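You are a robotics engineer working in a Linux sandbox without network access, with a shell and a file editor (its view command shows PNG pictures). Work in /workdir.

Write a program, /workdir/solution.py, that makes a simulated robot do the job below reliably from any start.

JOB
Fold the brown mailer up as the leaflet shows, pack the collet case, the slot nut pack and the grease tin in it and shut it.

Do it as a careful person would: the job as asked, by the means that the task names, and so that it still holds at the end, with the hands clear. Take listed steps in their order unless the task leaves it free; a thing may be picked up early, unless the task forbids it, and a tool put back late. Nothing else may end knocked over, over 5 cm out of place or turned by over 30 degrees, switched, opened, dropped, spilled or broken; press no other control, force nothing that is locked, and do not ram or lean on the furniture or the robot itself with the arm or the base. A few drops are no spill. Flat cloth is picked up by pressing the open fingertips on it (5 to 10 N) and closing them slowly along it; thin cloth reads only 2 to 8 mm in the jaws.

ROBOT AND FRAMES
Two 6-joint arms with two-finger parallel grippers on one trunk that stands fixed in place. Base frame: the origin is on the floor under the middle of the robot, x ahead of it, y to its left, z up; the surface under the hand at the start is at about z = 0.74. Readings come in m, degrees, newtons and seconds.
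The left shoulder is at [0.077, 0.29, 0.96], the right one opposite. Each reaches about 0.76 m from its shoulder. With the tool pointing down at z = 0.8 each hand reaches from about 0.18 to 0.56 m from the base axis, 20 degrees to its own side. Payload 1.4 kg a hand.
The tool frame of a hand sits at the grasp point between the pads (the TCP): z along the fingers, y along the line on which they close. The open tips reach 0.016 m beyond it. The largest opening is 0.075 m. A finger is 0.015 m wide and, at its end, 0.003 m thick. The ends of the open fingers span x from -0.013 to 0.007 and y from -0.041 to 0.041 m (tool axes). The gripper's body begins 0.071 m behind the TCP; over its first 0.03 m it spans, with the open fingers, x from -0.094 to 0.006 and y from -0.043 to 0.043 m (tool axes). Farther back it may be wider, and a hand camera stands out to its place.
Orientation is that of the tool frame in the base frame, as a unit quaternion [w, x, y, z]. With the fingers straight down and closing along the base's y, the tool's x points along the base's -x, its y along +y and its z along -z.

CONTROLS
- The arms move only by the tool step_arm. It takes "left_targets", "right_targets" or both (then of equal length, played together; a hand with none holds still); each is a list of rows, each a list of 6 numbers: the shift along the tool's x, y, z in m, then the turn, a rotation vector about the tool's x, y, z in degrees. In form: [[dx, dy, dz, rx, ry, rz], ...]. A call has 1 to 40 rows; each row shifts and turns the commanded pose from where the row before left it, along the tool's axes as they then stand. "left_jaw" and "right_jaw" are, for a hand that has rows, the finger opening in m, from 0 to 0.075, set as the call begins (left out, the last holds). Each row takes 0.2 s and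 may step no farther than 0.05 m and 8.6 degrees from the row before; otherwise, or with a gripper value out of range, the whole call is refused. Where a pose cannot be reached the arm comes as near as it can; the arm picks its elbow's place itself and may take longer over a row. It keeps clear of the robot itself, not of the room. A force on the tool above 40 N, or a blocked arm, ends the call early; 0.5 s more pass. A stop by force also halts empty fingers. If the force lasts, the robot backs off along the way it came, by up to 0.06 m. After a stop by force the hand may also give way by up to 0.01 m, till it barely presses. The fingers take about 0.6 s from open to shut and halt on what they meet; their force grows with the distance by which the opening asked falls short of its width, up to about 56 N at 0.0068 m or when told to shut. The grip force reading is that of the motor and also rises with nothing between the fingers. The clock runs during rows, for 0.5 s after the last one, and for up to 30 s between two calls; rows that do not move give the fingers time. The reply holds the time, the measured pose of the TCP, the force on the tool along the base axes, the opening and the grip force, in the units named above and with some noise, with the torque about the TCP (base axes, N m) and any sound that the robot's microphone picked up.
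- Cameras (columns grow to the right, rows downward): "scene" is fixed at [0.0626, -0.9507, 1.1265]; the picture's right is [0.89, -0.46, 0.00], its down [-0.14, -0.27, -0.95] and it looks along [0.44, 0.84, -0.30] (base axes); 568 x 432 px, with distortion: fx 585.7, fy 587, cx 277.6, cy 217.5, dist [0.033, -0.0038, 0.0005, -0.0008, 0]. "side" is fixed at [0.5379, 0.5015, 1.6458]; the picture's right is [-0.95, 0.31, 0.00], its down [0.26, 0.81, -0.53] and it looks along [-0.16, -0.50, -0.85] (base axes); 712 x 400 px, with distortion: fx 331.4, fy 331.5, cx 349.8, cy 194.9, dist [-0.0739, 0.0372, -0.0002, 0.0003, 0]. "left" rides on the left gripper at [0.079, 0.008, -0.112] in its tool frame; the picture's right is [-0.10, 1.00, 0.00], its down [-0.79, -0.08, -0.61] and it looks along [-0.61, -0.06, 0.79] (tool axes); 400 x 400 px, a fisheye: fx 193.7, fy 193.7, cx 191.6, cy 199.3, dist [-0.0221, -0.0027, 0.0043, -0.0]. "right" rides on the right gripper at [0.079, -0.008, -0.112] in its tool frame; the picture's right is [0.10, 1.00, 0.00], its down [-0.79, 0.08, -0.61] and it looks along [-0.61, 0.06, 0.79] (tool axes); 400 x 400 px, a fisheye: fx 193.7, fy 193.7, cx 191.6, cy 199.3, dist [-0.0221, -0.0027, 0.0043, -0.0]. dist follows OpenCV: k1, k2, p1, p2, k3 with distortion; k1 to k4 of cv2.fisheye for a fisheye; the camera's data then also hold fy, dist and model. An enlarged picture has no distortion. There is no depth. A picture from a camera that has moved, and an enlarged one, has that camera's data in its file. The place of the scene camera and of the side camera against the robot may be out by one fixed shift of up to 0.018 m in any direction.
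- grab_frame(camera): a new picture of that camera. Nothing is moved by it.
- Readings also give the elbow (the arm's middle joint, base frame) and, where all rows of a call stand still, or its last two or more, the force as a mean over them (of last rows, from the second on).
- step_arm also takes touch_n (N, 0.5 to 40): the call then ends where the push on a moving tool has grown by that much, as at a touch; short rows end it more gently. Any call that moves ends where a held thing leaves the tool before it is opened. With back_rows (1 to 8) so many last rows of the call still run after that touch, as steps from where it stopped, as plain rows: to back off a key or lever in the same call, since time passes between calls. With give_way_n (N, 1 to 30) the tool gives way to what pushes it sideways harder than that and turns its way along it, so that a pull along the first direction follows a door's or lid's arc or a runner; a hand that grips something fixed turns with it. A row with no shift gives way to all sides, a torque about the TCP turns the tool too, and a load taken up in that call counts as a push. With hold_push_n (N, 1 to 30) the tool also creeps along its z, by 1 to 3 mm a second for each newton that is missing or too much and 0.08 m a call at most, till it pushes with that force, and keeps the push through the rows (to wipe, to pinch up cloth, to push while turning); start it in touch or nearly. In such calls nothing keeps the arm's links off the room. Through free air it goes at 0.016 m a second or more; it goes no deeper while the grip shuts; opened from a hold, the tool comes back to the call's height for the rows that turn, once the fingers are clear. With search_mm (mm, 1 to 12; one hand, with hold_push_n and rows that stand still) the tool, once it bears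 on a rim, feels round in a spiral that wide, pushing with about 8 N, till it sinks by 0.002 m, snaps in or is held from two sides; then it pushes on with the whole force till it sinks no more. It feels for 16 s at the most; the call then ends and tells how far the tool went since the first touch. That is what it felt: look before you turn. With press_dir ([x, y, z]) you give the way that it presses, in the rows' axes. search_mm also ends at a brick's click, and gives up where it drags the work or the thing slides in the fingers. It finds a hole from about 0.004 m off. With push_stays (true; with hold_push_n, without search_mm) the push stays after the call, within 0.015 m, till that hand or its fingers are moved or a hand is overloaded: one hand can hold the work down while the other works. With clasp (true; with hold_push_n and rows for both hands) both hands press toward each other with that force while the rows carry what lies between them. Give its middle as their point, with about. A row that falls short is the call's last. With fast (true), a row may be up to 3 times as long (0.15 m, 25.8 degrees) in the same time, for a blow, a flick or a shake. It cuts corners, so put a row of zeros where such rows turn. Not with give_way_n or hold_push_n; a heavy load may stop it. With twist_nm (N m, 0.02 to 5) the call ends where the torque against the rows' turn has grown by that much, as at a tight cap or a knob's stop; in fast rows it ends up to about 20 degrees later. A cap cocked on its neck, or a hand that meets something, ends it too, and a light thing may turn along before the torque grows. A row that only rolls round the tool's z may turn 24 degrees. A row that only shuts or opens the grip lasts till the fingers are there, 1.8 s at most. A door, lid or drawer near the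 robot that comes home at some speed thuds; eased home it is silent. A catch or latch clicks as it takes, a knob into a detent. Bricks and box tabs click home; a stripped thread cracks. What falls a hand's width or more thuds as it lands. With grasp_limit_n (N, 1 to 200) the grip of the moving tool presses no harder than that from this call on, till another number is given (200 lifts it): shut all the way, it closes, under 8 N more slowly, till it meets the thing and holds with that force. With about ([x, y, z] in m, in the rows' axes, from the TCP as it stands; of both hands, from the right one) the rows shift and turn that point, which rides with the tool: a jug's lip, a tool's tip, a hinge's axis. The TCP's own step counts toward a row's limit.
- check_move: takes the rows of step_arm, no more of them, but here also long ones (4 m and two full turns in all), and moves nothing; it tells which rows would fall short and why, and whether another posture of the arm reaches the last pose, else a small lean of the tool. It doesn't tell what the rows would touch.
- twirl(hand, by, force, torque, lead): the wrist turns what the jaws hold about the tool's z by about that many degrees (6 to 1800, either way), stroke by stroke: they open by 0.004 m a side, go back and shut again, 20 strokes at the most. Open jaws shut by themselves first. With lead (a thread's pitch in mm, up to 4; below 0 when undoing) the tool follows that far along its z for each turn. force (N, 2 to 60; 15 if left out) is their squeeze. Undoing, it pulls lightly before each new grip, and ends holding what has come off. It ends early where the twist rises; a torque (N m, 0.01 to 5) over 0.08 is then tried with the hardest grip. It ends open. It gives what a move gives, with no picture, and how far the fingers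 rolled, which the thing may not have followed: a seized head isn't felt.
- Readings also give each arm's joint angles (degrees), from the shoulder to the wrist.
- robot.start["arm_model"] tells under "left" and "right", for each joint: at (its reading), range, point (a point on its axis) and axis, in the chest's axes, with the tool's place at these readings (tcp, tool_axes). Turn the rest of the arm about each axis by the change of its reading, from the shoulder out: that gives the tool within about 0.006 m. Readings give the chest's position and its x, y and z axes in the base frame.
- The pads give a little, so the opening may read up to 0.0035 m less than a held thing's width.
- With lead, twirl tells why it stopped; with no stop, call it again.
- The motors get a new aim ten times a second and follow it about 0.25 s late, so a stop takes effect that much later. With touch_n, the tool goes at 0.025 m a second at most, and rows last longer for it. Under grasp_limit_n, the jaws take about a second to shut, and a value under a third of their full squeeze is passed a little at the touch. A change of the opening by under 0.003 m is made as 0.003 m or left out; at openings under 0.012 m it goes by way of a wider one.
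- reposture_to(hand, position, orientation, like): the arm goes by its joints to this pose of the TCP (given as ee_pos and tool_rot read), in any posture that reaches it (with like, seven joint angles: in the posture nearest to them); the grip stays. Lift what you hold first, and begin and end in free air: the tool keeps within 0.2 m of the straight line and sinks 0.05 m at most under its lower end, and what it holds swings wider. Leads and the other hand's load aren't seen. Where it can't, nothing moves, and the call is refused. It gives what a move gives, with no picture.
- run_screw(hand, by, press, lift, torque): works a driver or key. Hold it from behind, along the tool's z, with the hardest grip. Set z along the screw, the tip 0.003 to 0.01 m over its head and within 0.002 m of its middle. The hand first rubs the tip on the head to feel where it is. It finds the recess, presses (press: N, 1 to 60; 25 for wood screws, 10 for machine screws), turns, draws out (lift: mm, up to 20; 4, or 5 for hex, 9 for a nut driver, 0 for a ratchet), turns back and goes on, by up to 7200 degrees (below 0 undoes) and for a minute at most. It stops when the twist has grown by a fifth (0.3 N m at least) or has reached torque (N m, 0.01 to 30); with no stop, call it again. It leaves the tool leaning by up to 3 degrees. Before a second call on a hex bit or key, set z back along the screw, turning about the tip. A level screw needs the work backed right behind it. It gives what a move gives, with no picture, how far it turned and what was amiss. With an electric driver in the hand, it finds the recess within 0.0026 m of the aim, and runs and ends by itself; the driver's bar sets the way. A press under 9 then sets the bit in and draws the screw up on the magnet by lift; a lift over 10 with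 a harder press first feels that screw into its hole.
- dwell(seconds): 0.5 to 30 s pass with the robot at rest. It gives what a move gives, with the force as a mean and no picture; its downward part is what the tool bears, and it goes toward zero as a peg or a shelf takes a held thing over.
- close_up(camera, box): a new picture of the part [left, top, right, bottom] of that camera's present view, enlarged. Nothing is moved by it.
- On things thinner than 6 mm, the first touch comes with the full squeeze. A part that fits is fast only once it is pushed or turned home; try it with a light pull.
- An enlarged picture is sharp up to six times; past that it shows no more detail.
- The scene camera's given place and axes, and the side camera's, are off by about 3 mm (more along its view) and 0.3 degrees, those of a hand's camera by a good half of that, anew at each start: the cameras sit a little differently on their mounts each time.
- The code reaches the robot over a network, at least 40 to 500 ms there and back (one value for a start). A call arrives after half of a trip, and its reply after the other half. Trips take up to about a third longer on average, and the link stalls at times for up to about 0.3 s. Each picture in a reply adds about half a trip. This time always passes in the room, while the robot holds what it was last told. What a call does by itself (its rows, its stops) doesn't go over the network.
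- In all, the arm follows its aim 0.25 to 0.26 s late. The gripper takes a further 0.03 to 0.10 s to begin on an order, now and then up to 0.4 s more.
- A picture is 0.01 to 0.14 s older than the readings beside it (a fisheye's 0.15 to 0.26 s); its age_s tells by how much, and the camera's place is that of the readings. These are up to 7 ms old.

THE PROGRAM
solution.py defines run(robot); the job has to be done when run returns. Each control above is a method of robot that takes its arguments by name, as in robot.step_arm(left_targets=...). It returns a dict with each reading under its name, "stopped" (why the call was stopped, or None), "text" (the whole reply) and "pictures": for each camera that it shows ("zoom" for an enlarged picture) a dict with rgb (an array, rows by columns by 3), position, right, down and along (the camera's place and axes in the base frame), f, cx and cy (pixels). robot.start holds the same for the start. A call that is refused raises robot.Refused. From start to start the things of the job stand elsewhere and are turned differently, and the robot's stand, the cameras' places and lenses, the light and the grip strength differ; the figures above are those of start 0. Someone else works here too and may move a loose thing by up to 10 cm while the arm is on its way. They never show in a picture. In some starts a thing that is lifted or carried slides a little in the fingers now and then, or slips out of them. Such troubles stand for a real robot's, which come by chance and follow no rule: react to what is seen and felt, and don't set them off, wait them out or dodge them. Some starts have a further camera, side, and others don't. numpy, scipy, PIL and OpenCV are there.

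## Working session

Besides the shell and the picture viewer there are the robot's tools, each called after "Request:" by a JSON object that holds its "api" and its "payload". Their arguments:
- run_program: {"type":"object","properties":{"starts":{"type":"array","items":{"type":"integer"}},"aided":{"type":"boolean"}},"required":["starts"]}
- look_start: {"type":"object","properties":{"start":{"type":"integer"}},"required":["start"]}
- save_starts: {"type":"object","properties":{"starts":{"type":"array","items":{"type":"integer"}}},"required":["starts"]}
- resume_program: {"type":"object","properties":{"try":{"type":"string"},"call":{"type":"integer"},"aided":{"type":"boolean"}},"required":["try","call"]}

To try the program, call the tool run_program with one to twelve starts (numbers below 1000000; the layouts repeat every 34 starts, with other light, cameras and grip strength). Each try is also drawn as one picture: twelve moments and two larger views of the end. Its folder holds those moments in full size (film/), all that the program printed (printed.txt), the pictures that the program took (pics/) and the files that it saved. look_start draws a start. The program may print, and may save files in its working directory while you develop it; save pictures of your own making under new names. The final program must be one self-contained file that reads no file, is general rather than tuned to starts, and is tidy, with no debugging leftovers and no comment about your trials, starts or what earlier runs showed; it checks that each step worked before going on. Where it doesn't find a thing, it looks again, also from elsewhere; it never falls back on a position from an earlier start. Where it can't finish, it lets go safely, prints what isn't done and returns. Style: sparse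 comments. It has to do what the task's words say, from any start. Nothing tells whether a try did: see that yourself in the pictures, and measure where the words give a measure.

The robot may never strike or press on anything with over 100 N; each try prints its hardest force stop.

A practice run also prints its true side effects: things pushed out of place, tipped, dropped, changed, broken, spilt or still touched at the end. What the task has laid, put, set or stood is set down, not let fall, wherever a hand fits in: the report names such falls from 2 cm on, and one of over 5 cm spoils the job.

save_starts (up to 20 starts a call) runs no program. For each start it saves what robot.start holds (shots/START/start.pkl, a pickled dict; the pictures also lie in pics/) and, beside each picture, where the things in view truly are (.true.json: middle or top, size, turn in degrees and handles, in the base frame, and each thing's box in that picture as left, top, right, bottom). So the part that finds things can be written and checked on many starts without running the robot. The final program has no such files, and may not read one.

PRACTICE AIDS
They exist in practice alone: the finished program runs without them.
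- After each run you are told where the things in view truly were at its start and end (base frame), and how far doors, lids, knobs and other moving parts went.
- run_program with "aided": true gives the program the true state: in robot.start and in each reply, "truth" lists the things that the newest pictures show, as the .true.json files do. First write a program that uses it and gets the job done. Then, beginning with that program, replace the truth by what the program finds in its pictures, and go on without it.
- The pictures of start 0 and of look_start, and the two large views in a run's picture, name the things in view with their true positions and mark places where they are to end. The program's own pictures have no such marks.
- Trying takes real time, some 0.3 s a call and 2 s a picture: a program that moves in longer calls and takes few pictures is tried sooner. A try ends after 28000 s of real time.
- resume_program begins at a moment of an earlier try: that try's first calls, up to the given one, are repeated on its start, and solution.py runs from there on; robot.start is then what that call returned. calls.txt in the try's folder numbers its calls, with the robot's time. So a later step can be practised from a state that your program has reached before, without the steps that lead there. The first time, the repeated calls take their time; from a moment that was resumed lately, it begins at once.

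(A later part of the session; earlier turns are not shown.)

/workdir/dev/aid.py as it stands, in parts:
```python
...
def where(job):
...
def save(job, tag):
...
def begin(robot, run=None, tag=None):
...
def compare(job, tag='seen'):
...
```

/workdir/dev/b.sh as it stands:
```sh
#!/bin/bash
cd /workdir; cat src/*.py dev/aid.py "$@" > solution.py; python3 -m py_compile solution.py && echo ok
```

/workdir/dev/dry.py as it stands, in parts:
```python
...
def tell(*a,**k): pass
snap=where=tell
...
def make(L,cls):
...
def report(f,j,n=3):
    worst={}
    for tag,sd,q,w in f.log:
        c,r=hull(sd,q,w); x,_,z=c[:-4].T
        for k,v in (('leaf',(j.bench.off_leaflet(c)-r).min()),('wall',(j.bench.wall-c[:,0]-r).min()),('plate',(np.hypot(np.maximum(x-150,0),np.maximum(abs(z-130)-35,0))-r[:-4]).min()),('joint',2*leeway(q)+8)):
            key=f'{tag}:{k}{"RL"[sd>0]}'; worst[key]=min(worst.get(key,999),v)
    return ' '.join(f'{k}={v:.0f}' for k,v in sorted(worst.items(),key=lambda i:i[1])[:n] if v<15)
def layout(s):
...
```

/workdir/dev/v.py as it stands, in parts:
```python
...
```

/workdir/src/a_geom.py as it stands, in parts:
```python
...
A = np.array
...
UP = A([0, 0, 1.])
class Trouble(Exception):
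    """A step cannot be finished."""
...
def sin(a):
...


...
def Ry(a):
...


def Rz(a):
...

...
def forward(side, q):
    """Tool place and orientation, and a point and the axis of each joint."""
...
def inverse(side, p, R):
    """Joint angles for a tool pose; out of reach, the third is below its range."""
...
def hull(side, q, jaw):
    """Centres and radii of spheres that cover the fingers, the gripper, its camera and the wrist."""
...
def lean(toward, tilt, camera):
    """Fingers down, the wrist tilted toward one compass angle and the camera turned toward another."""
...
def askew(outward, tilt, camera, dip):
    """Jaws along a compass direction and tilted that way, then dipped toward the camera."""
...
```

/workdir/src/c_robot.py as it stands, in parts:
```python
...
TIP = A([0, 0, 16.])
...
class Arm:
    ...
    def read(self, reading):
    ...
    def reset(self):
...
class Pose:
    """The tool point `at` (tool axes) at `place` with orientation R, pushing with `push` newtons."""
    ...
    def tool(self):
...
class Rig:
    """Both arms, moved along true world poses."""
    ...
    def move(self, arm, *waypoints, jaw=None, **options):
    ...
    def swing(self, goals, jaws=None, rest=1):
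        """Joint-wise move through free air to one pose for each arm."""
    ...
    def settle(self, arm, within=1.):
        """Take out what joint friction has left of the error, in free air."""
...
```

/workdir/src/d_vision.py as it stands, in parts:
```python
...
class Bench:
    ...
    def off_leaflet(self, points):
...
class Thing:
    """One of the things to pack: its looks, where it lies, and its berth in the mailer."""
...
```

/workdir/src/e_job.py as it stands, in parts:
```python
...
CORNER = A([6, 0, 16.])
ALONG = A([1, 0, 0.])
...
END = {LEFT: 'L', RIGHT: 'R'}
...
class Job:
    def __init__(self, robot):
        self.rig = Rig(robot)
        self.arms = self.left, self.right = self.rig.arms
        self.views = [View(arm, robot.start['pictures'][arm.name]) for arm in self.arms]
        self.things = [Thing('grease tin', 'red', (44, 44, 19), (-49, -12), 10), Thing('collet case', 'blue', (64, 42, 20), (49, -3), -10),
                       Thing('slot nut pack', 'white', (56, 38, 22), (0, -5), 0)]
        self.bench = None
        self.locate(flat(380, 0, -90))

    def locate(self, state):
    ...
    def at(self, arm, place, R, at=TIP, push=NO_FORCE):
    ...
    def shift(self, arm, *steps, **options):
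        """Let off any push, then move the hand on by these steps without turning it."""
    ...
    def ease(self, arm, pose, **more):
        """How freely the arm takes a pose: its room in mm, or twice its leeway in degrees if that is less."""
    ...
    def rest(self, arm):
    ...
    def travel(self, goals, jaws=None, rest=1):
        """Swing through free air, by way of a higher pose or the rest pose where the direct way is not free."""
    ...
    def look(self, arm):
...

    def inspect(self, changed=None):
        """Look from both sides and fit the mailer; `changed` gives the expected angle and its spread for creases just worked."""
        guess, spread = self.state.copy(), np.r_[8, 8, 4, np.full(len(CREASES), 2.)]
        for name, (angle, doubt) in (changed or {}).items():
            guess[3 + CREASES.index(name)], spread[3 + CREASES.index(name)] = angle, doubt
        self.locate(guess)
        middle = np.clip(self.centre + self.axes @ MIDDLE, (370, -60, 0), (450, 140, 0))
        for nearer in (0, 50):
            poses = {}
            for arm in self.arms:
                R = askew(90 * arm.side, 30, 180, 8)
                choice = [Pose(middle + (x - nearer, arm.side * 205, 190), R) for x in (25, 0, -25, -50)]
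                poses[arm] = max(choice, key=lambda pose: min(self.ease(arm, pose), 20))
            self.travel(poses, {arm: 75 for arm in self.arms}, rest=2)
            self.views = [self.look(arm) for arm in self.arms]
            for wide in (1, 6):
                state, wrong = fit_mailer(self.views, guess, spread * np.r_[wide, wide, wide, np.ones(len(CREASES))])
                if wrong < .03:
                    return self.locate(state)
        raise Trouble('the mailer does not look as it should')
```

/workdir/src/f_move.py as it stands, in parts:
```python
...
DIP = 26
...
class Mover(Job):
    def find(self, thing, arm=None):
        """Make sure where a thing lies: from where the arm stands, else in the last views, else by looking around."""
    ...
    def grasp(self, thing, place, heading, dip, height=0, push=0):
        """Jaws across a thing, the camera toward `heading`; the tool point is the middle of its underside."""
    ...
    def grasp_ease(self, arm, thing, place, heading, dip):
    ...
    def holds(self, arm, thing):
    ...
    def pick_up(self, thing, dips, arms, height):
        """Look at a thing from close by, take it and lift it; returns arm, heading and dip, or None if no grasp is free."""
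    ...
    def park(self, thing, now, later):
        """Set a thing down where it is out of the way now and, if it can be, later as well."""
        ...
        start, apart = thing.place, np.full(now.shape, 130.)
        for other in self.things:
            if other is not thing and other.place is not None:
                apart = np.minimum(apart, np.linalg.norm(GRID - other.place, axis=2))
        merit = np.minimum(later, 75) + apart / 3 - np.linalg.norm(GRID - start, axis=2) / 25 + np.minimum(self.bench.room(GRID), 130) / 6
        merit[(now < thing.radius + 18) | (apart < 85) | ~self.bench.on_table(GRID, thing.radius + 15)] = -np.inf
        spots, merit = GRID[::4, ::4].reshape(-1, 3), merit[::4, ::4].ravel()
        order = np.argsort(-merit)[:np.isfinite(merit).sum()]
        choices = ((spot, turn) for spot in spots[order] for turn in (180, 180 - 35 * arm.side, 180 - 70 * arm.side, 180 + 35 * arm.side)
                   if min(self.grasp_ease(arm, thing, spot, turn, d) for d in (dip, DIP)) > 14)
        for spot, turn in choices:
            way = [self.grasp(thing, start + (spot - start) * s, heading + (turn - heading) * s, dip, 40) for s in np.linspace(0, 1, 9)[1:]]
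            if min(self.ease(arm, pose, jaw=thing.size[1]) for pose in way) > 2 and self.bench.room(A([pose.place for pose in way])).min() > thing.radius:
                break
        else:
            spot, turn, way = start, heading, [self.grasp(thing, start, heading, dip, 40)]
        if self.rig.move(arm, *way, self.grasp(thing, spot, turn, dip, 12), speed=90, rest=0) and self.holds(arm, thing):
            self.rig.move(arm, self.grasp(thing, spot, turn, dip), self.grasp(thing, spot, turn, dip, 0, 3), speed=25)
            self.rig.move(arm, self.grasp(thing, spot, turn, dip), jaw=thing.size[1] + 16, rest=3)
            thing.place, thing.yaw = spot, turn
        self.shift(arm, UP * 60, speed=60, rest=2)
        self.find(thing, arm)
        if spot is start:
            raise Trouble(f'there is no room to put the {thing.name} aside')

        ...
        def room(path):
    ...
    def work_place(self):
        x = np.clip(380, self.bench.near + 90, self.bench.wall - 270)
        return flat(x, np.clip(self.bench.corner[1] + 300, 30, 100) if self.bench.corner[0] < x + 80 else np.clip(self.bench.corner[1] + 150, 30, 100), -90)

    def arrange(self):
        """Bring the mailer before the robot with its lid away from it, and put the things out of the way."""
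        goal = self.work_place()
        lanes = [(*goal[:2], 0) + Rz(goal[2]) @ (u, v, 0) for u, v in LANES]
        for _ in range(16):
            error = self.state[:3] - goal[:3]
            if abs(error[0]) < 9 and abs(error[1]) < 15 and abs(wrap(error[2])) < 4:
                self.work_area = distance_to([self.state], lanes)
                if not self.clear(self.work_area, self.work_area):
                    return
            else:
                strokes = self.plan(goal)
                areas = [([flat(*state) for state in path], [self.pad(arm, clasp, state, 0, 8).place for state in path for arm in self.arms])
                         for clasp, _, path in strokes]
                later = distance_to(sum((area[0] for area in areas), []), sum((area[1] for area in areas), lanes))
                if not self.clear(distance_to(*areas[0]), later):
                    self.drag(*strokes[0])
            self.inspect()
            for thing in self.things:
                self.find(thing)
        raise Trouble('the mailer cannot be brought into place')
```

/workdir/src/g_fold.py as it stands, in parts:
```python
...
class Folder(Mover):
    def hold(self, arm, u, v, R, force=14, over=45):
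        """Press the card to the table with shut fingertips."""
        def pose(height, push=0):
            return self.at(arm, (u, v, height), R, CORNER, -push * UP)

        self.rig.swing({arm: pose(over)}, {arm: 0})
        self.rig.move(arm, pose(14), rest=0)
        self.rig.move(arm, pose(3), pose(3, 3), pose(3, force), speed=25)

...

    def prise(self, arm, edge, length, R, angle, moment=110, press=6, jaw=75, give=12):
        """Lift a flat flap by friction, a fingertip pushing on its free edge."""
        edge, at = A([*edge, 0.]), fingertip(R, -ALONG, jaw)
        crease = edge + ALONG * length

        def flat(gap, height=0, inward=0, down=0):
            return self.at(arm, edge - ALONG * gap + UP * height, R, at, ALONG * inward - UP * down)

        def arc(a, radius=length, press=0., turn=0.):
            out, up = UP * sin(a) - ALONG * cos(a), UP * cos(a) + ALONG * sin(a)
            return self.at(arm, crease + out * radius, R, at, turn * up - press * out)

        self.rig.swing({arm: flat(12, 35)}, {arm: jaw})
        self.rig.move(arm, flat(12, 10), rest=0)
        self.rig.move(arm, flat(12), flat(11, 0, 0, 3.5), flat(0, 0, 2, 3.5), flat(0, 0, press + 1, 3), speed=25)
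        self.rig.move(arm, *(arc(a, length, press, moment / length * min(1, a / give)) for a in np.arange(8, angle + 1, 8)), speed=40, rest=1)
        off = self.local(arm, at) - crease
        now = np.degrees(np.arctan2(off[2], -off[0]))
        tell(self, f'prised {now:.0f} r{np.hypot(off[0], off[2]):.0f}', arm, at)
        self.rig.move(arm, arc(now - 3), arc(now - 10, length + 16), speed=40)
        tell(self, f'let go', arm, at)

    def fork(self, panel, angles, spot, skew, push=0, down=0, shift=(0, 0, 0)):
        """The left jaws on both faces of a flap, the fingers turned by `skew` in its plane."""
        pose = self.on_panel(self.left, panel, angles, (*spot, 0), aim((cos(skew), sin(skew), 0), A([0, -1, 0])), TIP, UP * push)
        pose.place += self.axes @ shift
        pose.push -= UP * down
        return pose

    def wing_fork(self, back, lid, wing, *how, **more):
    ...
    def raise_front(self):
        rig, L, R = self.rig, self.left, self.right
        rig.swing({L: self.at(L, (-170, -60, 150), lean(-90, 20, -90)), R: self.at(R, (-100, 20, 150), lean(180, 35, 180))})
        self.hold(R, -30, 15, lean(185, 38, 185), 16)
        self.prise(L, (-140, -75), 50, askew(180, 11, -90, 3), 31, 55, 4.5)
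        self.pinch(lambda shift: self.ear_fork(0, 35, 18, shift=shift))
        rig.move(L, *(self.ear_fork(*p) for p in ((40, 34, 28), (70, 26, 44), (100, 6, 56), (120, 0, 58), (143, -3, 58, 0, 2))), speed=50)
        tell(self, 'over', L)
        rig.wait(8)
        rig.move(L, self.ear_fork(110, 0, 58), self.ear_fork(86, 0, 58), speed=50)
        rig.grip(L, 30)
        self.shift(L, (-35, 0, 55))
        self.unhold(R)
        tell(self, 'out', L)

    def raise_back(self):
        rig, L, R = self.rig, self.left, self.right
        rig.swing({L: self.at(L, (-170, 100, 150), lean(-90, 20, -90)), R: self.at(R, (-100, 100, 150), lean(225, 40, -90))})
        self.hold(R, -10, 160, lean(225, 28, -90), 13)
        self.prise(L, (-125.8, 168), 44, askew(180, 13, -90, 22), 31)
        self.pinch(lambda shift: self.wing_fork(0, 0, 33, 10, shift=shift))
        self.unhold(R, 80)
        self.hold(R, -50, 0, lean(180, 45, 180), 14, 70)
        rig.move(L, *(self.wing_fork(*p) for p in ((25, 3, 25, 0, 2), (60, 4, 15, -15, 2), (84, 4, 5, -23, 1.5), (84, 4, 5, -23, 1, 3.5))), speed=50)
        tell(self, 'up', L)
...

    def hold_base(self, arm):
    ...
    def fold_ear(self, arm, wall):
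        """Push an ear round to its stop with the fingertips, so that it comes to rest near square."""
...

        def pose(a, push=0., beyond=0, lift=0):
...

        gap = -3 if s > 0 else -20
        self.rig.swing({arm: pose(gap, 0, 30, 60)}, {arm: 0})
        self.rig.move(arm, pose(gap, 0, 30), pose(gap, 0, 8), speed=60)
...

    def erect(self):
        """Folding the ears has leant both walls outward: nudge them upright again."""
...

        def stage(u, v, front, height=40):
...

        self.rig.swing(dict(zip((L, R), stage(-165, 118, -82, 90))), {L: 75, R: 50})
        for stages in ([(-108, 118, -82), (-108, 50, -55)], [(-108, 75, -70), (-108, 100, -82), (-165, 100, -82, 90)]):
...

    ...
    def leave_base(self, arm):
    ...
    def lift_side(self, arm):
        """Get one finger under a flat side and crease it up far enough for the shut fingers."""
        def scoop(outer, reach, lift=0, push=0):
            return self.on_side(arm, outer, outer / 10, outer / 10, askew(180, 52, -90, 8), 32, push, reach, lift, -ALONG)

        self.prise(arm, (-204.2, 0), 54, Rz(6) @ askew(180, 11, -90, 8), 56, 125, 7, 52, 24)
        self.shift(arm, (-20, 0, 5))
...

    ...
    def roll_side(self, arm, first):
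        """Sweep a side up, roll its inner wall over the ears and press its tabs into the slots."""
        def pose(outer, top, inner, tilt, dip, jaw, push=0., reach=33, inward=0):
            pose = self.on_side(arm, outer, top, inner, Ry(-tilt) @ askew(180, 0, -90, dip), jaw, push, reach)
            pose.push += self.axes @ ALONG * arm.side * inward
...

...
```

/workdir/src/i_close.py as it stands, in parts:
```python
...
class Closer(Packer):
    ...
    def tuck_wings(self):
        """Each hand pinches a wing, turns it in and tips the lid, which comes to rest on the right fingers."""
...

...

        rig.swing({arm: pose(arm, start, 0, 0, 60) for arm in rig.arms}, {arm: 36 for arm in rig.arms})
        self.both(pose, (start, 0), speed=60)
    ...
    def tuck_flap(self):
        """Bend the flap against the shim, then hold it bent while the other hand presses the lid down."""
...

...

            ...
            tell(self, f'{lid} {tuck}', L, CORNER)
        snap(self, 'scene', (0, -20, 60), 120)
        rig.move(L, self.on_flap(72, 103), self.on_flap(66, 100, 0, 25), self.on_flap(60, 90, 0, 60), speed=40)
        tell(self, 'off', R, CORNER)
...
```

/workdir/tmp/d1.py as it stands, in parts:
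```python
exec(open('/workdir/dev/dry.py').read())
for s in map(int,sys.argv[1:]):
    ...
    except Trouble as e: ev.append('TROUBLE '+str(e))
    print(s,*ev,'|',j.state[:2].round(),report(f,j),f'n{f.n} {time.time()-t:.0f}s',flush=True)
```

```bash
cd /workdir; cat > src/h_pack.py <<'E'


# ---------------------------------------------------------------- packing
class Packer(Folder):
    def over_berth(self, thing, height, u=None, back=0, push=0):
        R = self.axes @ Ry(thing.tilt) @ askew(180, 0, -90, DIP)
        place = self.centre + self.axes @ (thing.berth[0] if u is None else u, thing.berth[1] - back, height)
        return Pose(place, R, self.grasp(thing, place, 0, DIP).at, -push * UP)

    def stow(self, thing):
        """Fetch a thing and set it down in its berth; False if it has to be tried again."""
        held = self.pick_up(thing, (DIP,), self.arms, 45)
        if not held:
            self.park(thing, self.work_area, self.work_area)
            return False
        rig, arm, floor = self.rig, held[0], 3 + thing.size[1] / 2 * abs(sin(thing.tilt))
        self.travel({arm: self.over_berth(thing, 50, -190 * arm.side, 12)})
        if self.holds(arm, thing):
            rig.move(arm, self.over_berth(thing, 78, -160 * arm.side, 12), self.over_berth(thing, 76, back=12), speed=80)
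        if self.holds(arm, thing):
            rig.move(arm, self.over_berth(thing, 62, back=3), self.over_berth(thing, 40), speed=60)
            rig.settle(arm)
            rig.move(arm, self.over_berth(thing, floor + 10), speed=50, rest=0)
            rig.move(arm, self.over_berth(thing, floor), self.over_berth(thing, floor, push=3), speed=25)
            tell(self, 'down', arm, self.over_berth(thing, 0).at * [1, arm.side, 1]); print(where(self))
        placed = self.holds(arm, thing)
        if placed:
            rig.move(arm, self.over_berth(thing, floor), jaw=thing.size[1] + 6, rest=3)
            rig.move(arm, self.over_berth(thing, 40), self.over_berth(thing, 70, back=8), speed=60, rest=0)
            rig.move(arm, self.over_berth(thing, 90, -190 * arm.side, 20))
        else:
            self.shift(arm, UP * 50)
            self.find(thing, arm)
        return placed

    def pack(self):
        for thing in self.things:
            if not any(self.stow(thing) for _ in range(4)):
                raise Trouble(f'the {thing.name} cannot be packed')
            thing.place = None
            self.inspect()
E
python3 - <<'E'
p='/workdir/src/e_job.py'; s=open(p).read()
i=s.index("        self.things = ["); j=s.index("        self.bench = None")
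s=s[:i]+'''        self.things = [Thing('collet case', 'blue', (64, 42, 20), (49, -3), -10), Thing('slot nut pack', 'white', (56, 38, 22), (-51, -5), 10),
                       Thing('grease tin', 'red', (44, 44, 19), (-2, -12), 0)]
'''+s[j:]
s=s.replace("def inspect(self, changed=None):","def inspect(self, changed=None, arms=None):")
s=s.replace('''            poses = {}
            for arm in self.arms:
                R = askew''','''            poses = {}
            for arm in arms or self.arms:
                R = askew''')
s=s.replace('''self.travel(poses, {arm: 75 for arm in self.arms}, rest=2)
            self.views = [self.look(arm) for arm in self.arms]''','''self.travel(poses, {arm: 75 for arm in poses}, rest=2)
            self.views = [self.look(arm) for arm in poses]''')
open(p,'w').write(s)
p='/workdir/src/g_fold.py'; s=open(p).read()
s=s.replace("        self.rig.swing({arm: pose(over)}, {arm: 0})","        self.travel({arm: pose(over)}, {arm: 0})")
s=s.replace("self.rig.swing({arm: flat(12, 35)}, {arm: jaw})","self.travel({arm: lying(12, 35)}, {arm: jaw})")
i=s.index('    def prise('); j=s.index('    def fork(')
s=s[:i]+s[i:j].replace('flat(','lying(')+s[j:]
s=s.replace("        rig.swing({L: self.at(L, (-170, -60, 150), lean(-90, 20, -90)), R: self.at(R, (-100, 20, 150), lean(180, 35, 180))})\n","")
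s=s.replace("        rig.swing({L: self.at(L, (-170, 100, 150), lean(-90, 20, -90)), R: self.at(R, (-100, 100, 150), lean(225, 40, -90))})\n","")
s=s.replace("askew(180, 11, -90, 3), 31, 55, 4.5)","askew(180, 11, -90, 3), 40, 55, 4.5)").replace("askew(180, 13, -90, 22), 31)","askew(180, 13, -90, 22), 40)")
s=s.replace("self.rig.swing({arm: pose(gap, 0, 30, 60)}, {arm: 0})","self.travel({arm: pose(gap, 0, 30, 60)}, {arm: 0})")
s=s.replace("self.rig.swing(dict(zip((L, R), stage(-165, 118, -82, 90))), {L: 75, R: 50})","self.travel(dict(zip((L, R), stage(-165, 118, -82, 90))), {L: 75, R: 50})")
s+='''
    def fold_front(self):
        self.raise_front()
        self.inspect({'front': (82, 12), 'front earL': (0, 10)})

    def fold_back(self):
        self.raise_back()
        self.inspect({'back': (81, 12), 'lid': (0, 6), 'wingL': (0, 10)})

    def fold_ears(self):
        for arm in self.arms:
            other, end = self.other(arm), END[arm.side]
            self.hold_base(other)
            self.fold_ear(arm, 'back')
            self.fold_ear(arm, 'front')
            self.leave_base(other)
            self.inspect({'back': (74, 6), 'front': (77, 6), 'back ear' + end: (80, 10), 'front ear' + end: (83, 10)})
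        self.erect()
        self.inspect({'back': (81, 6), 'front': (82, 6)})

    def fold_sides(self):
        L, R = self.arms
        self.hold_base(L)
        self.lift_side(R)
        self.roll_side(R, True)
        self.inspect({'back': (87, 4), 'front': (87, 4), 'front earR': (90, 0), 'back earR': (90, 0),
                      'outerR': (90, 2), 'topR': (85, 0), 'innerR': (95, 0)}, [L])
        self.lift_side(L)
        self.roll_side(L, False)
        self.inspect({'back': (89, 3), 'front': (89, 3), 'front earL': (90, 0), 'back earL': (90, 0),
                      'outerL': (90, 2), 'topL': (85, 0), 'innerL': (95, 0)})
'''
open(p,'w').write(s)
p='/workdir/src/i_close.py'; s=open(p).read()
s=s.replace("        rig.swing({arm: pose(arm, start, 0, 0, 60) for arm in rig.arms}, {arm: 36 for arm in rig.arms})","        self.travel({arm: pose(arm, start, 0, 0, 60) for arm in rig.arms}, {arm: 36 for arm in rig.arms})")
s=s.replace("        snap(self, 'scene', (0, -20, 60), 120)\n","")
s+='''
    def shut(self):
        self.tuck_wings()
        self.tuck_flap()
        self.inspect({'lid': (90, 8), 'tuck': (90, 20), 'wingL': (90, 0), 'wingR': (90, 0)})
'''
open(p,'w').write(s)
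E
cat > tmp/d2.py <<'E'
exec(open('/workdir/dev/dry.py').read())
print0=print
def print(*a,**k): pass
Rig.settle=lambda *a,**k:None
for s in map(int,sys.argv[1:]):
    f,j=make(layout(s),Closer); ev=[]; t=time.time()
    def wrapf(name):
        g=getattr(j,name)
        def h(*a,**k):
            old=f.tag; f.tag=name+''.join(x for x in a if isinstance(x,str))
            try: return g(*a,**k)
            except Trouble as e: ev.append(f'TROUBLE {f.tag} {e}')
            finally: f.tag=old
        setattr(j,name,h)
    for n in 'raise_front raise_back hold_base fold_ear erect lift_side roll_side stow tuck_wings tuck_flap inspect'.split(): wrapf(n)
    j.travel({a:j.rest(a) for a in j.arms}); j.arrange(); f.log=[]
    j.fold_front(); j.fold_back(); j.fold_ears(); j.fold_sides(); j.pack(); j.shut()
    print0(s,*ev,j.state[:2].round(),j.bench.near,j.bench.corner[:2].round(),report(f,j,6),f'n{f.n} {time.time()-t:.0f}s',flush=True)
E
export OMP_NUM_THREADS=1 OPENBLAS_NUM_THREADS=1; python3 tmp/d2.py 0 1 2 3 4 5 6 7 8 9 > tmp/o1 2>&1 & python3 tmp/d2.py 10 13 18 22 25 28 30 31 33 > tmp/o2 2>&1; wait; cat tmp/o1 tmp/o2 | cut -c1-260
```

```text
0 [390.  30.] 300 [ 522. -189.] tuck_flap:plateL=13 n275 2s
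1 [380.  30.] 150 [ 374. -330.] lift_side:leafR=-39 roll_side:leafR=-38 raise_back:wallL=-17 tuck_flap:plateL=3 raise_front:plateL=5 tuck_wings:plateL=8 n268 2s
2 [380.  30.] 150 [ 413. -309.] raise_back:wallL=-17 lift_side:leafR=-14 roll_side:leafR=-8 tuck_flap:plateL=3 raise_front:plateL=5 tuck_wings:plateR=8 n257 2s
3 [390.  30.] 300 [ 539. -288.] tuck_flap:plateL=13 n278 2s
4 [380.  30.] 150 [ 405. -279.] roll_side:leafR=-28 lift_side:leafR=-20 raise_back:wallL=-17 tuck_flap:plateL=3 raise_front:plateL=5 tuck_wings:plateR=8 n286 3s
5 TROUBLE raise_back the right arm cannot reach [380. 100.] 200 [ 456. -147.] raise_back:jointR=-386 inspect:jointR=-364 inspect:leafR=-47 inspect:plateR=-36 raise_back:plateR=-36 raise_back:leafR=-26 n263 2s
6 [380.  30.] 150 [ 422. -375.] raise_back:wallL=-17 tuck_flap:plateL=3 raise_front:plateL=5 roll_side:leafR=6 tuck_wings:plateR=8 tuck_wings:plateL=8 n268 2s
7 [380.  69.] 150 [ 436. -231.] raise_back:wallL=-19 roll_side:leafR=-6 lift_side:leafR=-5 tuck_flap:plateL=3 raise_front:plateL=5 fold_earback:leafR=6 n290 2s
8 TROUBLE raise_back the right arm cannot reach [380. 100.] 150 [ 402. -189.] raise_back:jointR=-373 inspect:jointR=-364 inspect:leafR=-45 inspect:plateR=-36 raise_back:plateR=-36 roll_side:leafR=-33 n272 3s
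9 [380.  30.] 250 [ 515. -210.] tuck_flap:plateL=3 raise_front:plateL=5 tuck_wings:plateR=8 tuck_wings:plateL=8 n278 2s
10 [380.  30.] 200 [ 495. -180.] tuck_flap:plateL=3 raise_front:plateL=5 tuck_wings:plateL=8 tuck_wings:plateR=8 n285 3s
13 [380.  30.] 200 [ 468. -243.] tuck_flap:plateL=3 raise_front:plateL=5 tuck_wings:plateL=8 tuck_wings:plateR=8 fold_earback:leafR=14 n287 3s
18 [380.  30.] 250 [ 486. -168.] tuck_flap:plateL=3 raise_front:plateL=5 tuck_wings:plateR=8 tuck_wings:plateL=8 n269 2s
22 [380.  66.] 200 [508. -84.] tuck_flap:plateL=3 roll_side:leafR=4 raise_front:plateL=5 stow:plateR=8 tuck_wings:plateL=8 tuck_wings:plateR=8 n268 2s
25 [380.  33.] 150 [ 404. -267.] roll_side:leafR=-31 lift_side:leafR=-26 raise_back:wallL=-17 tuck_flap:plateL=3 raise_front:plateL=5 tuck_wings:plateL=8 n279 2s
28 [380.  30.] 200 [ 466. -162.] tuck_flap:plateL=3 raise_back:leafR=4 raise_front:plateL=5 tuck_wings:plateR=8 tuck_wings:plateL=8 fold_earback:leafR=10 n293 4s
30 [390.  30.] 300 [ 594. -246.] tuck_flap:plateL=13 n281 2s
31 TROUBLE raise_back the right arm cannot reach [380. 100.] 200 [ 454. -156.] raise_back:jointR=-386 inspect:jointR=-364 inspect:leafR=-44 inspect:plateR=-36 raise_back:plateR=-36 raise_back:leafR=-22 n258 3s
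33 [380.  30.] 200 [ 532. -288.] tuck_flap:plateL=3 raise_front:plateL=5 tuck_wings:plateL=8 tuck_wings:plateR=8 n279 2s
```

```bash
cd /workdir; cat >> dev/dry.py <<'E'
SPH='tip mid slant body side'.split()*2+'cam barrel wrist motor j4 forearm'.split()
def detail(f,j,kind,lim=5):
    last=None
    for tag,sd,q,w in f.log:
        c,r=hull(sd,q,w); x,_,z=c.T
        g={'leaf':j.bench.off_leaflet(c)-r,'wall':j.bench.wall-x-r,'plate':np.r_[(np.hypot(np.maximum(x-150,0),np.maximum(abs(z-130)-35,0))-r)[:-4],[99]*4]}[kind]
        if g.min()<lim:
            p,R=forward(sd,q)[:2]; tip=(p+R@TIP-j.centre)@j.axes; k=g.argmin()
            if last is None or np.linalg.norm(tip-last)>25: print0(tag,'RL'[sd>0],'tip',tip.round(),'z',(R[:,2]@j.axes*100).round(),SPH[k],((c[k]-j.centre)@j.axes).round(),{SPH[i]:round(g[i]) for i in np.flatnonzero(g<lim)}); last=tip
E
sed -e 's/^    print0(s,.*/    print0(s); detail(f,j,"leaf"); detail(f,j,"wall")/' tmp/d2.py > tmp/d3.py; python3 tmp/d3.py 1 8 2>&1 | cut -c1-170 | grep -v '^inspect'
```

```text
1
lift_side R tip [211.  -5.  44.] z [-72.   6. -69.] motor [344. 107. 179.] {'motor': -16}
lift_side R tip [209.  -5.  18.] z [-79.   9. -61.] motor [358. 103. 140.] {'motor': -36}
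lift_side R tip [180.  -5.  16.] z [-79.   9. -61.] motor [323. 102. 147.] {'motor': -1}
lift_side R tip [184.  -5.  44.] z [-79.   9. -61.] motor [327. 102. 174.] {'motor': -2}
lift_side R tip [211.  -5.  36.] z [-79.   9. -61.] motor [361. 103. 157.] {'motor': -33}
roll_side R tip [195.  -3.  13.] z [-80.  16. -58.] motor [350.  90. 139.] {'motor': -27}
raise_back L tip [-118.  167.   44.] z [ 42.  28. -87.] motor [-185.  232.  243.] {'motor': 0}
raise_back L tip [-139.  160.   29.] z [ 83.  17. -54.] motor [-300.  249.  150.] {'motor': -17}
raise_back L tip [-112.  160.   14.] z [ 83.  17. -54.] motor [-269.  248.  141.] {'motor': -16}
raise_back L tip [-100.  151.   38.] z [ 87.  20. -45.] motor [-260.  229.  167.] {'motor': 3}
8
raise_back R tip [ 298. -261.   52.] z [ 15. -99.  -7.] motor [286. -70. -55.] {'motor': 4, 'j4': 4}
raise_back R tip [ 288. -239.   31.] z [ 15. -98. -16.] motor [270. -39. -58.] {'motor': -13, 'j4': 2}
raise_back R tip [ 277. -215.   13.] z [ 15. -96. -25.] motor [255.  -9. -58.] {'motor': -4}
raise_back R tip [ 242. -142.  -25.] z [ 13. -85. -51.] body [284. -33. -43.] {'body': -2}
raise_back R tip [ 229. -117.  -32.] z [ 11. -80. -58.] body [270.  -6. -43.] {'body': -3}
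fold_earback R tip [178. 104. 144.] z [-49.  33. -81.] body [266. 152. 207.] {'body': 5}
fold_earback R tip [171. 105. 118.] z [-49.  40. -78.] body [266. 142. 179.] {'body': 1}
fold_earback R tip [166.  96.  89.] z [-49.  50. -72.] body [268. 119. 144.] {'body': -2}
fold_earback R tip [165.  78.  63.] z [-49.  59. -64.] body [274.  85. 108.] {'body': -4}
fold_earback R tip [165.  78.  33.] z [-49.  59. -64.] body [274.  85.  78.] {'body': -8}
lift_side R tip [199.   3.  43.] z [-46.   8. -88.] body [269.  78. 102.] {'body': 1}
lift_side R tip [210.  -5.  22.] z [-79.   9. -61.] body [292.  73.  54.] {'body': -26, 'motor': -3}
lift_side R tip [184.  -5.  16.] z [-79.   9. -61.] motor [312.  96. 163.] {'body': 0, 'motor': -1}
lift_side R tip [184.  -5.  44.] z [-79.   9. -61.] body [266.  73.  77.] {'body': 0}
lift_side R tip [211.  -5.  36.] z [-79.   9. -61.] body [294.  73.  69.] {'body': -23}
roll_side R tip [195.  -3.  13.] z [-80.  16. -58.] body [287.  66.  38.] {'body': -21}
roll_side R tip [178.  -3.  36.] z [-79.  20. -58.] body [273.  62.  63.] {'body': -6}
```

```bash
cd /workdir; python3 - <<'E'
p='/workdir/src/g_fold.py'; s=open(p).read()
s=s.replace("askew(180, 52, -90, 8), 32, push","Rz(24) @ askew(180, 52, -90, 8), 32, push")
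s=s.replace("Ry(-tilt) @ askew(180, 0, -90, dip), jaw, push, reach)","Rz(np.interp(outer, (25, 70), (24, 0))) @ Ry(-tilt) @ askew(180, 0, -90, dip), jaw, push, reach)")
s=s.replace("self.hold(R, -50, 0, lean(180, 45, 180), 14, 70)","self.hold(R, -50, 0, lean(188, 45, 195), 14, 70)")
s=s.replace("self.wing_fork(0, 0, 33, 10, shift=shift)","self.wing_fork(0, 0, 33, 20, shift=shift)").replace("(25, 3, 25, 0, 2), (60","(25, 3, 25, 5, 2), (60")
s=s.replace("Rz(6) @ askew(180, 11, -90, 8), 56","Rz(10) @ askew(180, 11, -90, 8), 56")
open(p,'w').write(s)
E
sed -e 's/^    print0(s,.*/    print0(s,*ev,report(f,j,8)); detail(f,j,"leaf",8); detail(f,j,"wall",8); s==1 and detail(f,j,"plate",9)/' tmp/d2.py > tmp/d3.py; python3 tmp/d3.py 1 8 2>&1 | cut -c1-220 | grep -v '^inspect'
```

```text
1 roll_side:leafR=3 tuck_flap:plateL=3 raise_front:plateL=5 tuck_wings:plateR=8 tuck_wings:plateL=8 raise_back:wallL=10 raise_back:wallR=15
roll_side R tip [222.  -3.  17.] z [-67.  47. -58.] body [335.  22.  42.] {'body': 3}
raise_front L tip [-145.  -79.   42.] z [ 78.  31. -55.] cam [-236. -199.   96.] {'cam': 5}
tuck_wings L tip [-94. -39. 105.] z [  4.  92. -39.] cam [-112. -197.   85.] {'cam': 9}
tuck_wings R tip [ 94. -39. 105.] z [ -4.  92. -39.] cam [ 112. -197.   85.] {'cam': 9}
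tuck_flap L tip [ -30. -105.  105.] z [ 41.  61. -68.] body [  14. -200.  160.] {'body': 8}
8 TROUBLE raise_back the right arm cannot reach raise_back:jointR=-373 inspect:jointR=-364 inspect:leafR=-45 inspect:plateR=-36 raise_back:plateR=-36 raise_back:leafR=-13 fold_earback:leafR=-8 inspect:wallR=-8
raise_back R tip [ 298. -261.   52.] z [ 15. -99.  -7.] motor [286. -70. -55.] {'motor': 4, 'j4': 4}
raise_back R tip [ 288. -239.   31.] z [ 15. -98. -16.] motor [270. -39. -58.] {'motor': -13, 'j4': 2}
raise_back R tip [ 277. -215.   13.] z [ 15. -96. -25.] motor [255.  -9. -58.] {'motor': -4}
raise_back R tip [ 242. -142.  -25.] z [ 13. -85. -51.] body [284. -33. -43.] {'body': -2}
raise_back R tip [ 229. -117.  -32.] z [ 11. -80. -58.] body [270.  -6. -43.] {'body': -3}
fold_earback R tip [178. 104. 144.] z [-49.  33. -81.] body [266. 152. 207.] {'body': 5}
fold_earback R tip [171. 105. 118.] z [-49.  40. -78.] body [266. 142. 179.] {'body': 1}
fold_earback R tip [166.  96.  89.] z [-49.  50. -72.] body [268. 119. 144.] {'body': -2}
fold_earback R tip [165.  78.  63.] z [-49.  59. -64.] body [274.  85. 108.] {'body': -4}
fold_earback R tip [165.  78.  33.] z [-49.  59. -64.] body [274.  85.  78.] {'body': -8}
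lift_side R tip [195.  18.  39.] z [-37.  24. -90.] body [278.  70. 106.] {'body': 3}
lift_side R tip [214.  -1.  38.] z [-69.  40. -61.] body [321.  37.  70.] {'body': 7}
lift_side R tip [202.  -1.  15.] z [-69.  40. -61.] body [309.  37.  47.] {'body': -6}
lift_side R tip [178.  -1.  26.] z [-69.  40. -61.] body [285.  37.  59.] {'body': 1}
lift_side R tip [202.  -1.  39.] z [-69.  40. -61.] body [309.  37.  71.] {'body': 8}
roll_side R tip [222.  -3.  17.] z [-67.  47. -58.] body [335.  22.  42.] {'body': 3}
roll_side R tip [195.  -3.  13.] z [-67.  47. -58.] body [307.  22.  38.] {'body': 1}
```

```bash
cd /workdir; cat > tmp/d4.py <<'E'
exec(open('/workdir/dev/dry.py').read())
f,j=make(layout(8),Closer); L,R=j.arms
for y in (30,65,100):
    j.locate(flat(380,y,-90))
    for u,v,o in ((-30,15,(185,38,185)),(-10,160,(225,28,-90)),(-50,0,(188,45,195)),(-24,3,(188,44,183))):
        print(y,u,v,[inverse(-1,*j.at(R,(u,v,h),lean(*o),CORNER).tool()).round() for h in (3,85)])
E
python3 tmp/d4.py
```

```text
30 -30 15 [array([ 35.,  40., 109.,   5.,  62., -44.]), array([ 35.,  29., 105.,  20.,  62., -44.])]
30 -10 160 [array([29., 66., 57., 30., 82., 31.]), array([29., 60., 50., 44., 82., 31.])]
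30 -50 0 [array([ 31.,  36., 121., -10.,  57., -34.]), array([ 31.,  23., 118.,   7.,  57., -34.])]
30 -24 3 [array([ 35.,  37., 119., -10.,  60., -42.]), array([ 35.,  25., 115.,   7.,  60., -42.])]
65 -30 15 [array([ 39.,  43., 103.,   5.,  64., -40.]), array([ 39.,  33.,  99.,  20.,  64., -40.])]
65 -10 160 [array([32., 72., 45., 36., 84., 33.]), array([32., 67., 35., 51., 84., 33.])]
65 -50 0 [array([ 35.,  39., 117., -10.,  59., -30.]), array([ 35.,  26., 113.,   6.,  59., -30.])]
65 -24 3 [array([ 39.,  40., 113.,  -9.,  62., -38.]), array([ 39.,  28., 110.,   7.,  62., -38.])]
100 -30 15 [array([ 42.,  46.,  97.,   7.,  65., -36.]), array([ 42.,  37.,  92.,  21.,  65., -36.])]
100 -10 160 [array([35., 85., 19., 49., 85., 36.]), array([35., 78., -8., 60., 85., 36.])]
100 -50 0 [array([ 39.,  42., 111.,  -9.,  61., -26.]), array([ 39.,  30., 108.,   6.,  61., -26.])]
100 -24 3 [array([ 43.,  43., 107.,  -7.,  64., -35.]), array([ 43.,  32., 103.,   7.,  64., -35.])]
```

```bash
cd /workdir; python3 - <<'E'
p='/workdir/src/g_fold.py'; s=open(p).read()
s=s.replace("self.hold(R, -10, 160, lean(225, 28, -90), 13)","self.hold(R, -45, 162, lean(232, 36, -80), 13)")
open(p,'w').write(s)
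p='/workdir/src/f_move.py'; s=open(p).read()
i=s.index("        x = np.clip(380"); j=s.index("    def arrange")
s=s[:i]+'''        """Where the mailer is folded: clear of the robot and the wall, and to the left of a leaflet that stands near."""
        x, (depth, y, _) = np.clip(378, self.bench.near + 90, self.bench.wall - 268), self.bench.corner
        return flat(x, np.clip(y + np.interp(depth - x, (50, 100), (300, 160)), 30, 95), -90)

'''+s[j:]
open(p,'w').write(s)
E
export OMP_NUM_THREADS=1 OPENBLAS_NUM_THREADS=1; sed -i 's/report(f,j,6)/report(f,j,4)/' tmp/d2.py; sed -i "s/if v<15)/if v<9 and not ('plate' in k and v>-1))/" dev/dry.py; python3 tmp/d2.py $(seq 0 16) > tmp/o1 2>&1 & python3 tmp/d2.py $(seq 17 33) > tmp/o2 2>&1; wait; cat tmp/o1 tmp/o2 | cut -c1-200 | grep '=\|TROUB'
```

```text
1 [378.  30.] 150 [ 374. -330.] roll_side:leafR=3 n268 2s
4 [378.  30.] 150 [ 405. -279.] lift_side:leafR=-2 roll_side:leafR=4 n286 2s
    j.travel({a:j.rest(a) for a in j.arms}); j.arrange(); f.log=[]
    self.park(max(blocking, key=lambda thing: self.best_grasp(thing, (DIP, 12), self.arms)[1]), now, later)
25 [378.  33.] 150 [ 404. -267.] lift_side:leafR=-5 roll_side:leafR=2 n279 2s
28 [378.  32.] 200 [ 466. -162.] raise_back:leafR=4 n294 5s
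31 [378.  71.] 200 [ 454. -156.] fold_earback:leafR=3 n276 3s
```

```bash
cd /workdir; cat tmp/o1 | cut -c1-200 | tail -32
```

```text
0 [390.  30.] 300 [ 522. -189.]  n275 3s
1 [378.  30.] 150 [ 374. -330.] roll_side:leafR=3 n268 2s
2 [378.  30.] 150 [ 413. -309.]  n257 2s
3 [390.  30.] 300 [ 539. -288.]  n278 2s
4 [378.  30.] 150 [ 405. -279.] lift_side:leafR=-2 roll_side:leafR=4 n286 2s
Traceback (most recent call last):
  File "/workdir/tmp/d2.py", line 16, in <module>
    j.travel({a:j.rest(a) for a in j.arms}); j.arrange(); f.log=[]
                                             ~~~~~~~~~^^
  File "/workdir/src/f_move.py", line 243, in arrange
    if not self.clear(self.work_area, self.work_area):
           ~~~~~~~~~~^^^^^^^^^^^^^^^^^^^^^^^^^^^^^^^^
  File "/workdir/src/f_move.py", line 144, in clear
    self.park(max(blocking, key=lambda thing: self.best_grasp(thing, (DIP, 12), self.arms)[1]), now, later)
    ~~~~~~~~~^^^^^^^^^^^^^^^^^^^^^^^^^^^^^^^^^^^^^^^^^^^^^^^^^^^^^^^^^^^^^^^^^^^^^^^^^^^^^^^^^^^^^^^^^^^^^^
  File "/workdir/src/f_move.py", line 135, in park
    raise Trouble(f'there is no room to put the {thing.name} aside')
Trouble: there is no room to put the collet case aside
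```

```bash
cd /workdir; python3 - <<'E'
p='/workdir/src/f_move.py'; s=open(p).read()
i=s.index("        choices = ((spot"); j=s.index("        else:\n            spot, turn, way")
s=s[:i]+'''        choices = ((spot, turn, bow) for spot in spots[order] for turn in (180, 180 - 35 * arm.side, 180 - 70 * arm.side, 180 + 35 * arm.side)
                   if min(self.grasp_ease(arm, thing, spot, turn, d) for d in (dip, DIP)) > 14 for bow in (0, 50, 100))
        for spot, turn, bow in choices:
            way = [self.grasp(thing, start + (spot - start) * s - ALONG * bow * sin(180 * s ** .6), heading + (turn - heading) * s, dip, 40)
                   for s in np.linspace(0, 1, 10)[1:]]
            if min(self.ease(arm, pose, jaw=thing.size[1]) for pose in way) > 2 and self.bench.room(A([pose.place for pose in way])).min() > thing.radius:
                break
'''+s[j:]
open(p,'w').write(s)
p='/workdir/dev/aid.py'; s=open(p).read()
s+='''STAGES = dict(s='survey', a='arrange', f='fold_front', b='fold_back', e='fold_ears', w='fold_sides', p='pack', z='shut')
def play(robot, stages='safbewpz', run=None, tag=None, fresh=True):
    import traceback
    job = begin(robot, run, tag)
    try:
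        if run and fresh:
            for a in job.arms: a.reset(); a.adrift = True
            job.inspect()
        for k in stages:
            getattr(job, STAGES[k])()
            if k == 's': compare(job); [job.find(t) for t in job.things]
            save(job, k)
    except Exception as e:
        print('FAILED', repr(e), [(f.name, f.lineno) for f in traceback.extract_tb(e.__traceback__)][1:]); tell(job)
    except SystemExit: print('too many stops')
    sys.stdout.flush(); open('log.txt', 'w').write(''.join(LOG)); _print(''.join(LOG[-3:])[-400:])
    return job
import sys, builtins, io
LOG = []; _print = builtins.print
def print(*a, **k):
    b = io.StringIO(); _print(*a, **k, file=b); LOG.append(b.getvalue()); open('log.txt', 'a').write(b.getvalue())
'''
open(p,'w').write(s)
E
python3 tmp/d2.py 5 6 7 8 | cut -c1-200; echo "def run(robot): play(robot)" > dev/x4.py; dev/b.sh dev/x4.py
```

```text
5 [378.  75.] 200 [ 456. -147.] fold_earback:leafR=2 n280 2s
6 [378.  30.] 150 [ 422. -375.]  n268 2s
7 [378.  47.] 150 [ 436. -231.] fold_earback:leafR=-10 n278 2s
8 TROUBLE raise_back the left arm cannot reach [378.  95.] 150 [ 402. -189.] fold_earback:leafR=-13 lift_side:leafR=-5 roll_side:leafR=1 n284 3s
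ok
```

Request:
{"api": "run_program", "payload": {"starts": [9], "aided": true}}

```text
start 9: the program ran to its end; ended at 908 s after 409 calls; force stops 0; side effects: none; picture: runs/073_start9/film.png
truly, at the start (base frame, m): brown mailer middle [0.358, 0.008, 0.741], turned -91.0 degrees; collet case middle [0.331, -0.247, 0.75], turned 106.0 degrees; brown mailer inside top [0.362, 0.008, 0.743], turned -91.0 degrees; slot nut pack middle [0.457, -0.354, 0.751], turned -76.0 degrees; grease tin middle [0.347, 0.286, 0.749], turned -118.0 degrees; brown mailer right inner wall middle [0.354, -0.171, 0.741], turned to 0.0 degrees (shut 90.0, open 0.0); brown mailer right wall top middle [0.354, -0.142, 0.741], turned to 0.0 degrees (shut 90.0, open 0.0); brown mailer left front ear middle [0.281, 0.123, 0.741], turned to -0.0 degrees (shut 90.0, open 0.0); brown mailer left outer wall middle [0.361, 0.128, 0.741], turned to -0.0 degrees (shut 90.0, open 0.0); brown mailer left wall top middle [0.361, 0.158, 0.741], turned to 0.0 degrees (shut 90.0, open 0.0); brown mailer right outer wall middle [0.355, -0.112, 0.741], turned to -0.0 degrees (shut 90.0, open 0.0); brown mailer left inner wall middle [0.362, 0.187, 0.741], turned to 0.0 degrees (shut 90.0, open 0.0); brown mailer front wall middle [0.278, 0.01, 0.741], turned to 0.0 degrees (shut 90.0, open 0.0); brown mailer right front ear middle [0.276, -0.104, 0.741], turned to -0.0 degrees (shut 90.0, open 0.0); brown mailer right back ear middle [0.434, -0.107, 0.741], turned to 0.0 degrees (shut 90.0, open 0.0); brown mailer left back ear middle [0.44, 0.12, 0.741], turned to 0.0 degrees (shut 90.0, open 0.0)
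truly, at the end (base frame, m): brown mailer middle [0.387, 0.009, 0.741], turned -84.0 degrees; collet case middle [0.387, -0.053, 0.753], turned -174.0 degrees; brown mailer inside top [0.391, 0.009, 0.743], turned -84.0 degrees; slot nut pack middle [0.373, 0.062, 0.754], turned 2.0 degrees; grease tin middle [0.372, 0.007, 0.752], turned -118.0 degrees; brown mailer right wall top middle [0.397, -0.081, 0.795], turned to 79.9 degrees (shut 90.0, open 0.0); brown mailer right lid wing middle [0.392, -0.074, 0.798], turned to 88.0 degrees (shut 90.0, open 0.0); brown mailer right outer wall middle [0.397, -0.084, 0.768], turned to 89.5 degrees (shut 90.0, open 0.0); brown mailer right back ear middle [0.427, -0.078, 0.766], turned to 89.5 degrees (shut 90.0, open 0.0); brown mailer right inner wall middle [0.397, -0.077, 0.77], turned to 99.2 degrees (shut 90.0, open 0.0); brown mailer left wall top middle [0.377, 0.098, 0.795], turned to 82.1 degrees (shut 90.0, open 0.0); brown mailer left lid wing middle [0.374, 0.09, 0.798], turned to 88.0 degrees (shut 90.0, open 0.0); brown mailer left back ear middle [0.406, 0.101, 0.766], turned to 89.5 degrees (shut 90.0, open 0.0); brown mailer left outer wall middle [0.376, 0.102, 0.768], turned to 89.5 degrees (shut 90.0, open 0.0); brown mailer left inner wall middle [0.377, 0.094, 0.769], turned to 97.0 degrees (shut 90.0, open 0.0); brown mailer lid middle [0.391, 0.009, 0.815], turned to 65.6 degrees (shut 90.0, open 0.0)
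truly, parts that move: brown mailer right inner wall turns from 90 (shut) to 0 (open) degrees: 0 at the start, -0.1 to 112 on the way, 99.2 at the end; brown mailer right wall top turns from 90 (shut) to 0 (open) degrees: 0 at the start, -0.2 to 83.6 on the way, 79.9 at the end; brown mailer left front ear turns from 90 (shut) to 0 (open) degrees: -0 at the start, -0 to 42.6 on the way, 14 at the end; brown mailer left outer wall turns from 90 (shut) to 0 (open) degrees: -0 at the start, -0.8 to 90.5 on the way, 89.5 at the end; brown mailer left wall top turns from 90 (shut) to 0 (open) degrees: 0 at the start, -0.3 to 98.5 on the way, 82.1 at the end; brown mailer right outer wall turns from 90 (shut) to 0 (open) degrees: -0 at the start, -0 to 93.6 on the way, 89.5 at the end; brown mailer left inner wall turns from 90 (shut) to 0 (open) degrees: 0 at the start, -0.2 to 111.3 on the way, 97 at the end; brown mailer front wall turns from 90 (shut) to 0 (open) degrees: 0 at the start, 0 to 1.4 on the way, 1.4 at the end
[406] off | 387,9 y-83.5 t0 lid=66
[409] seen [380.9   8.1 276.6] err [-6.1 -0.9  0.2] topR=80/85 innerR=99/95
== saved z at call 409 t=907
```

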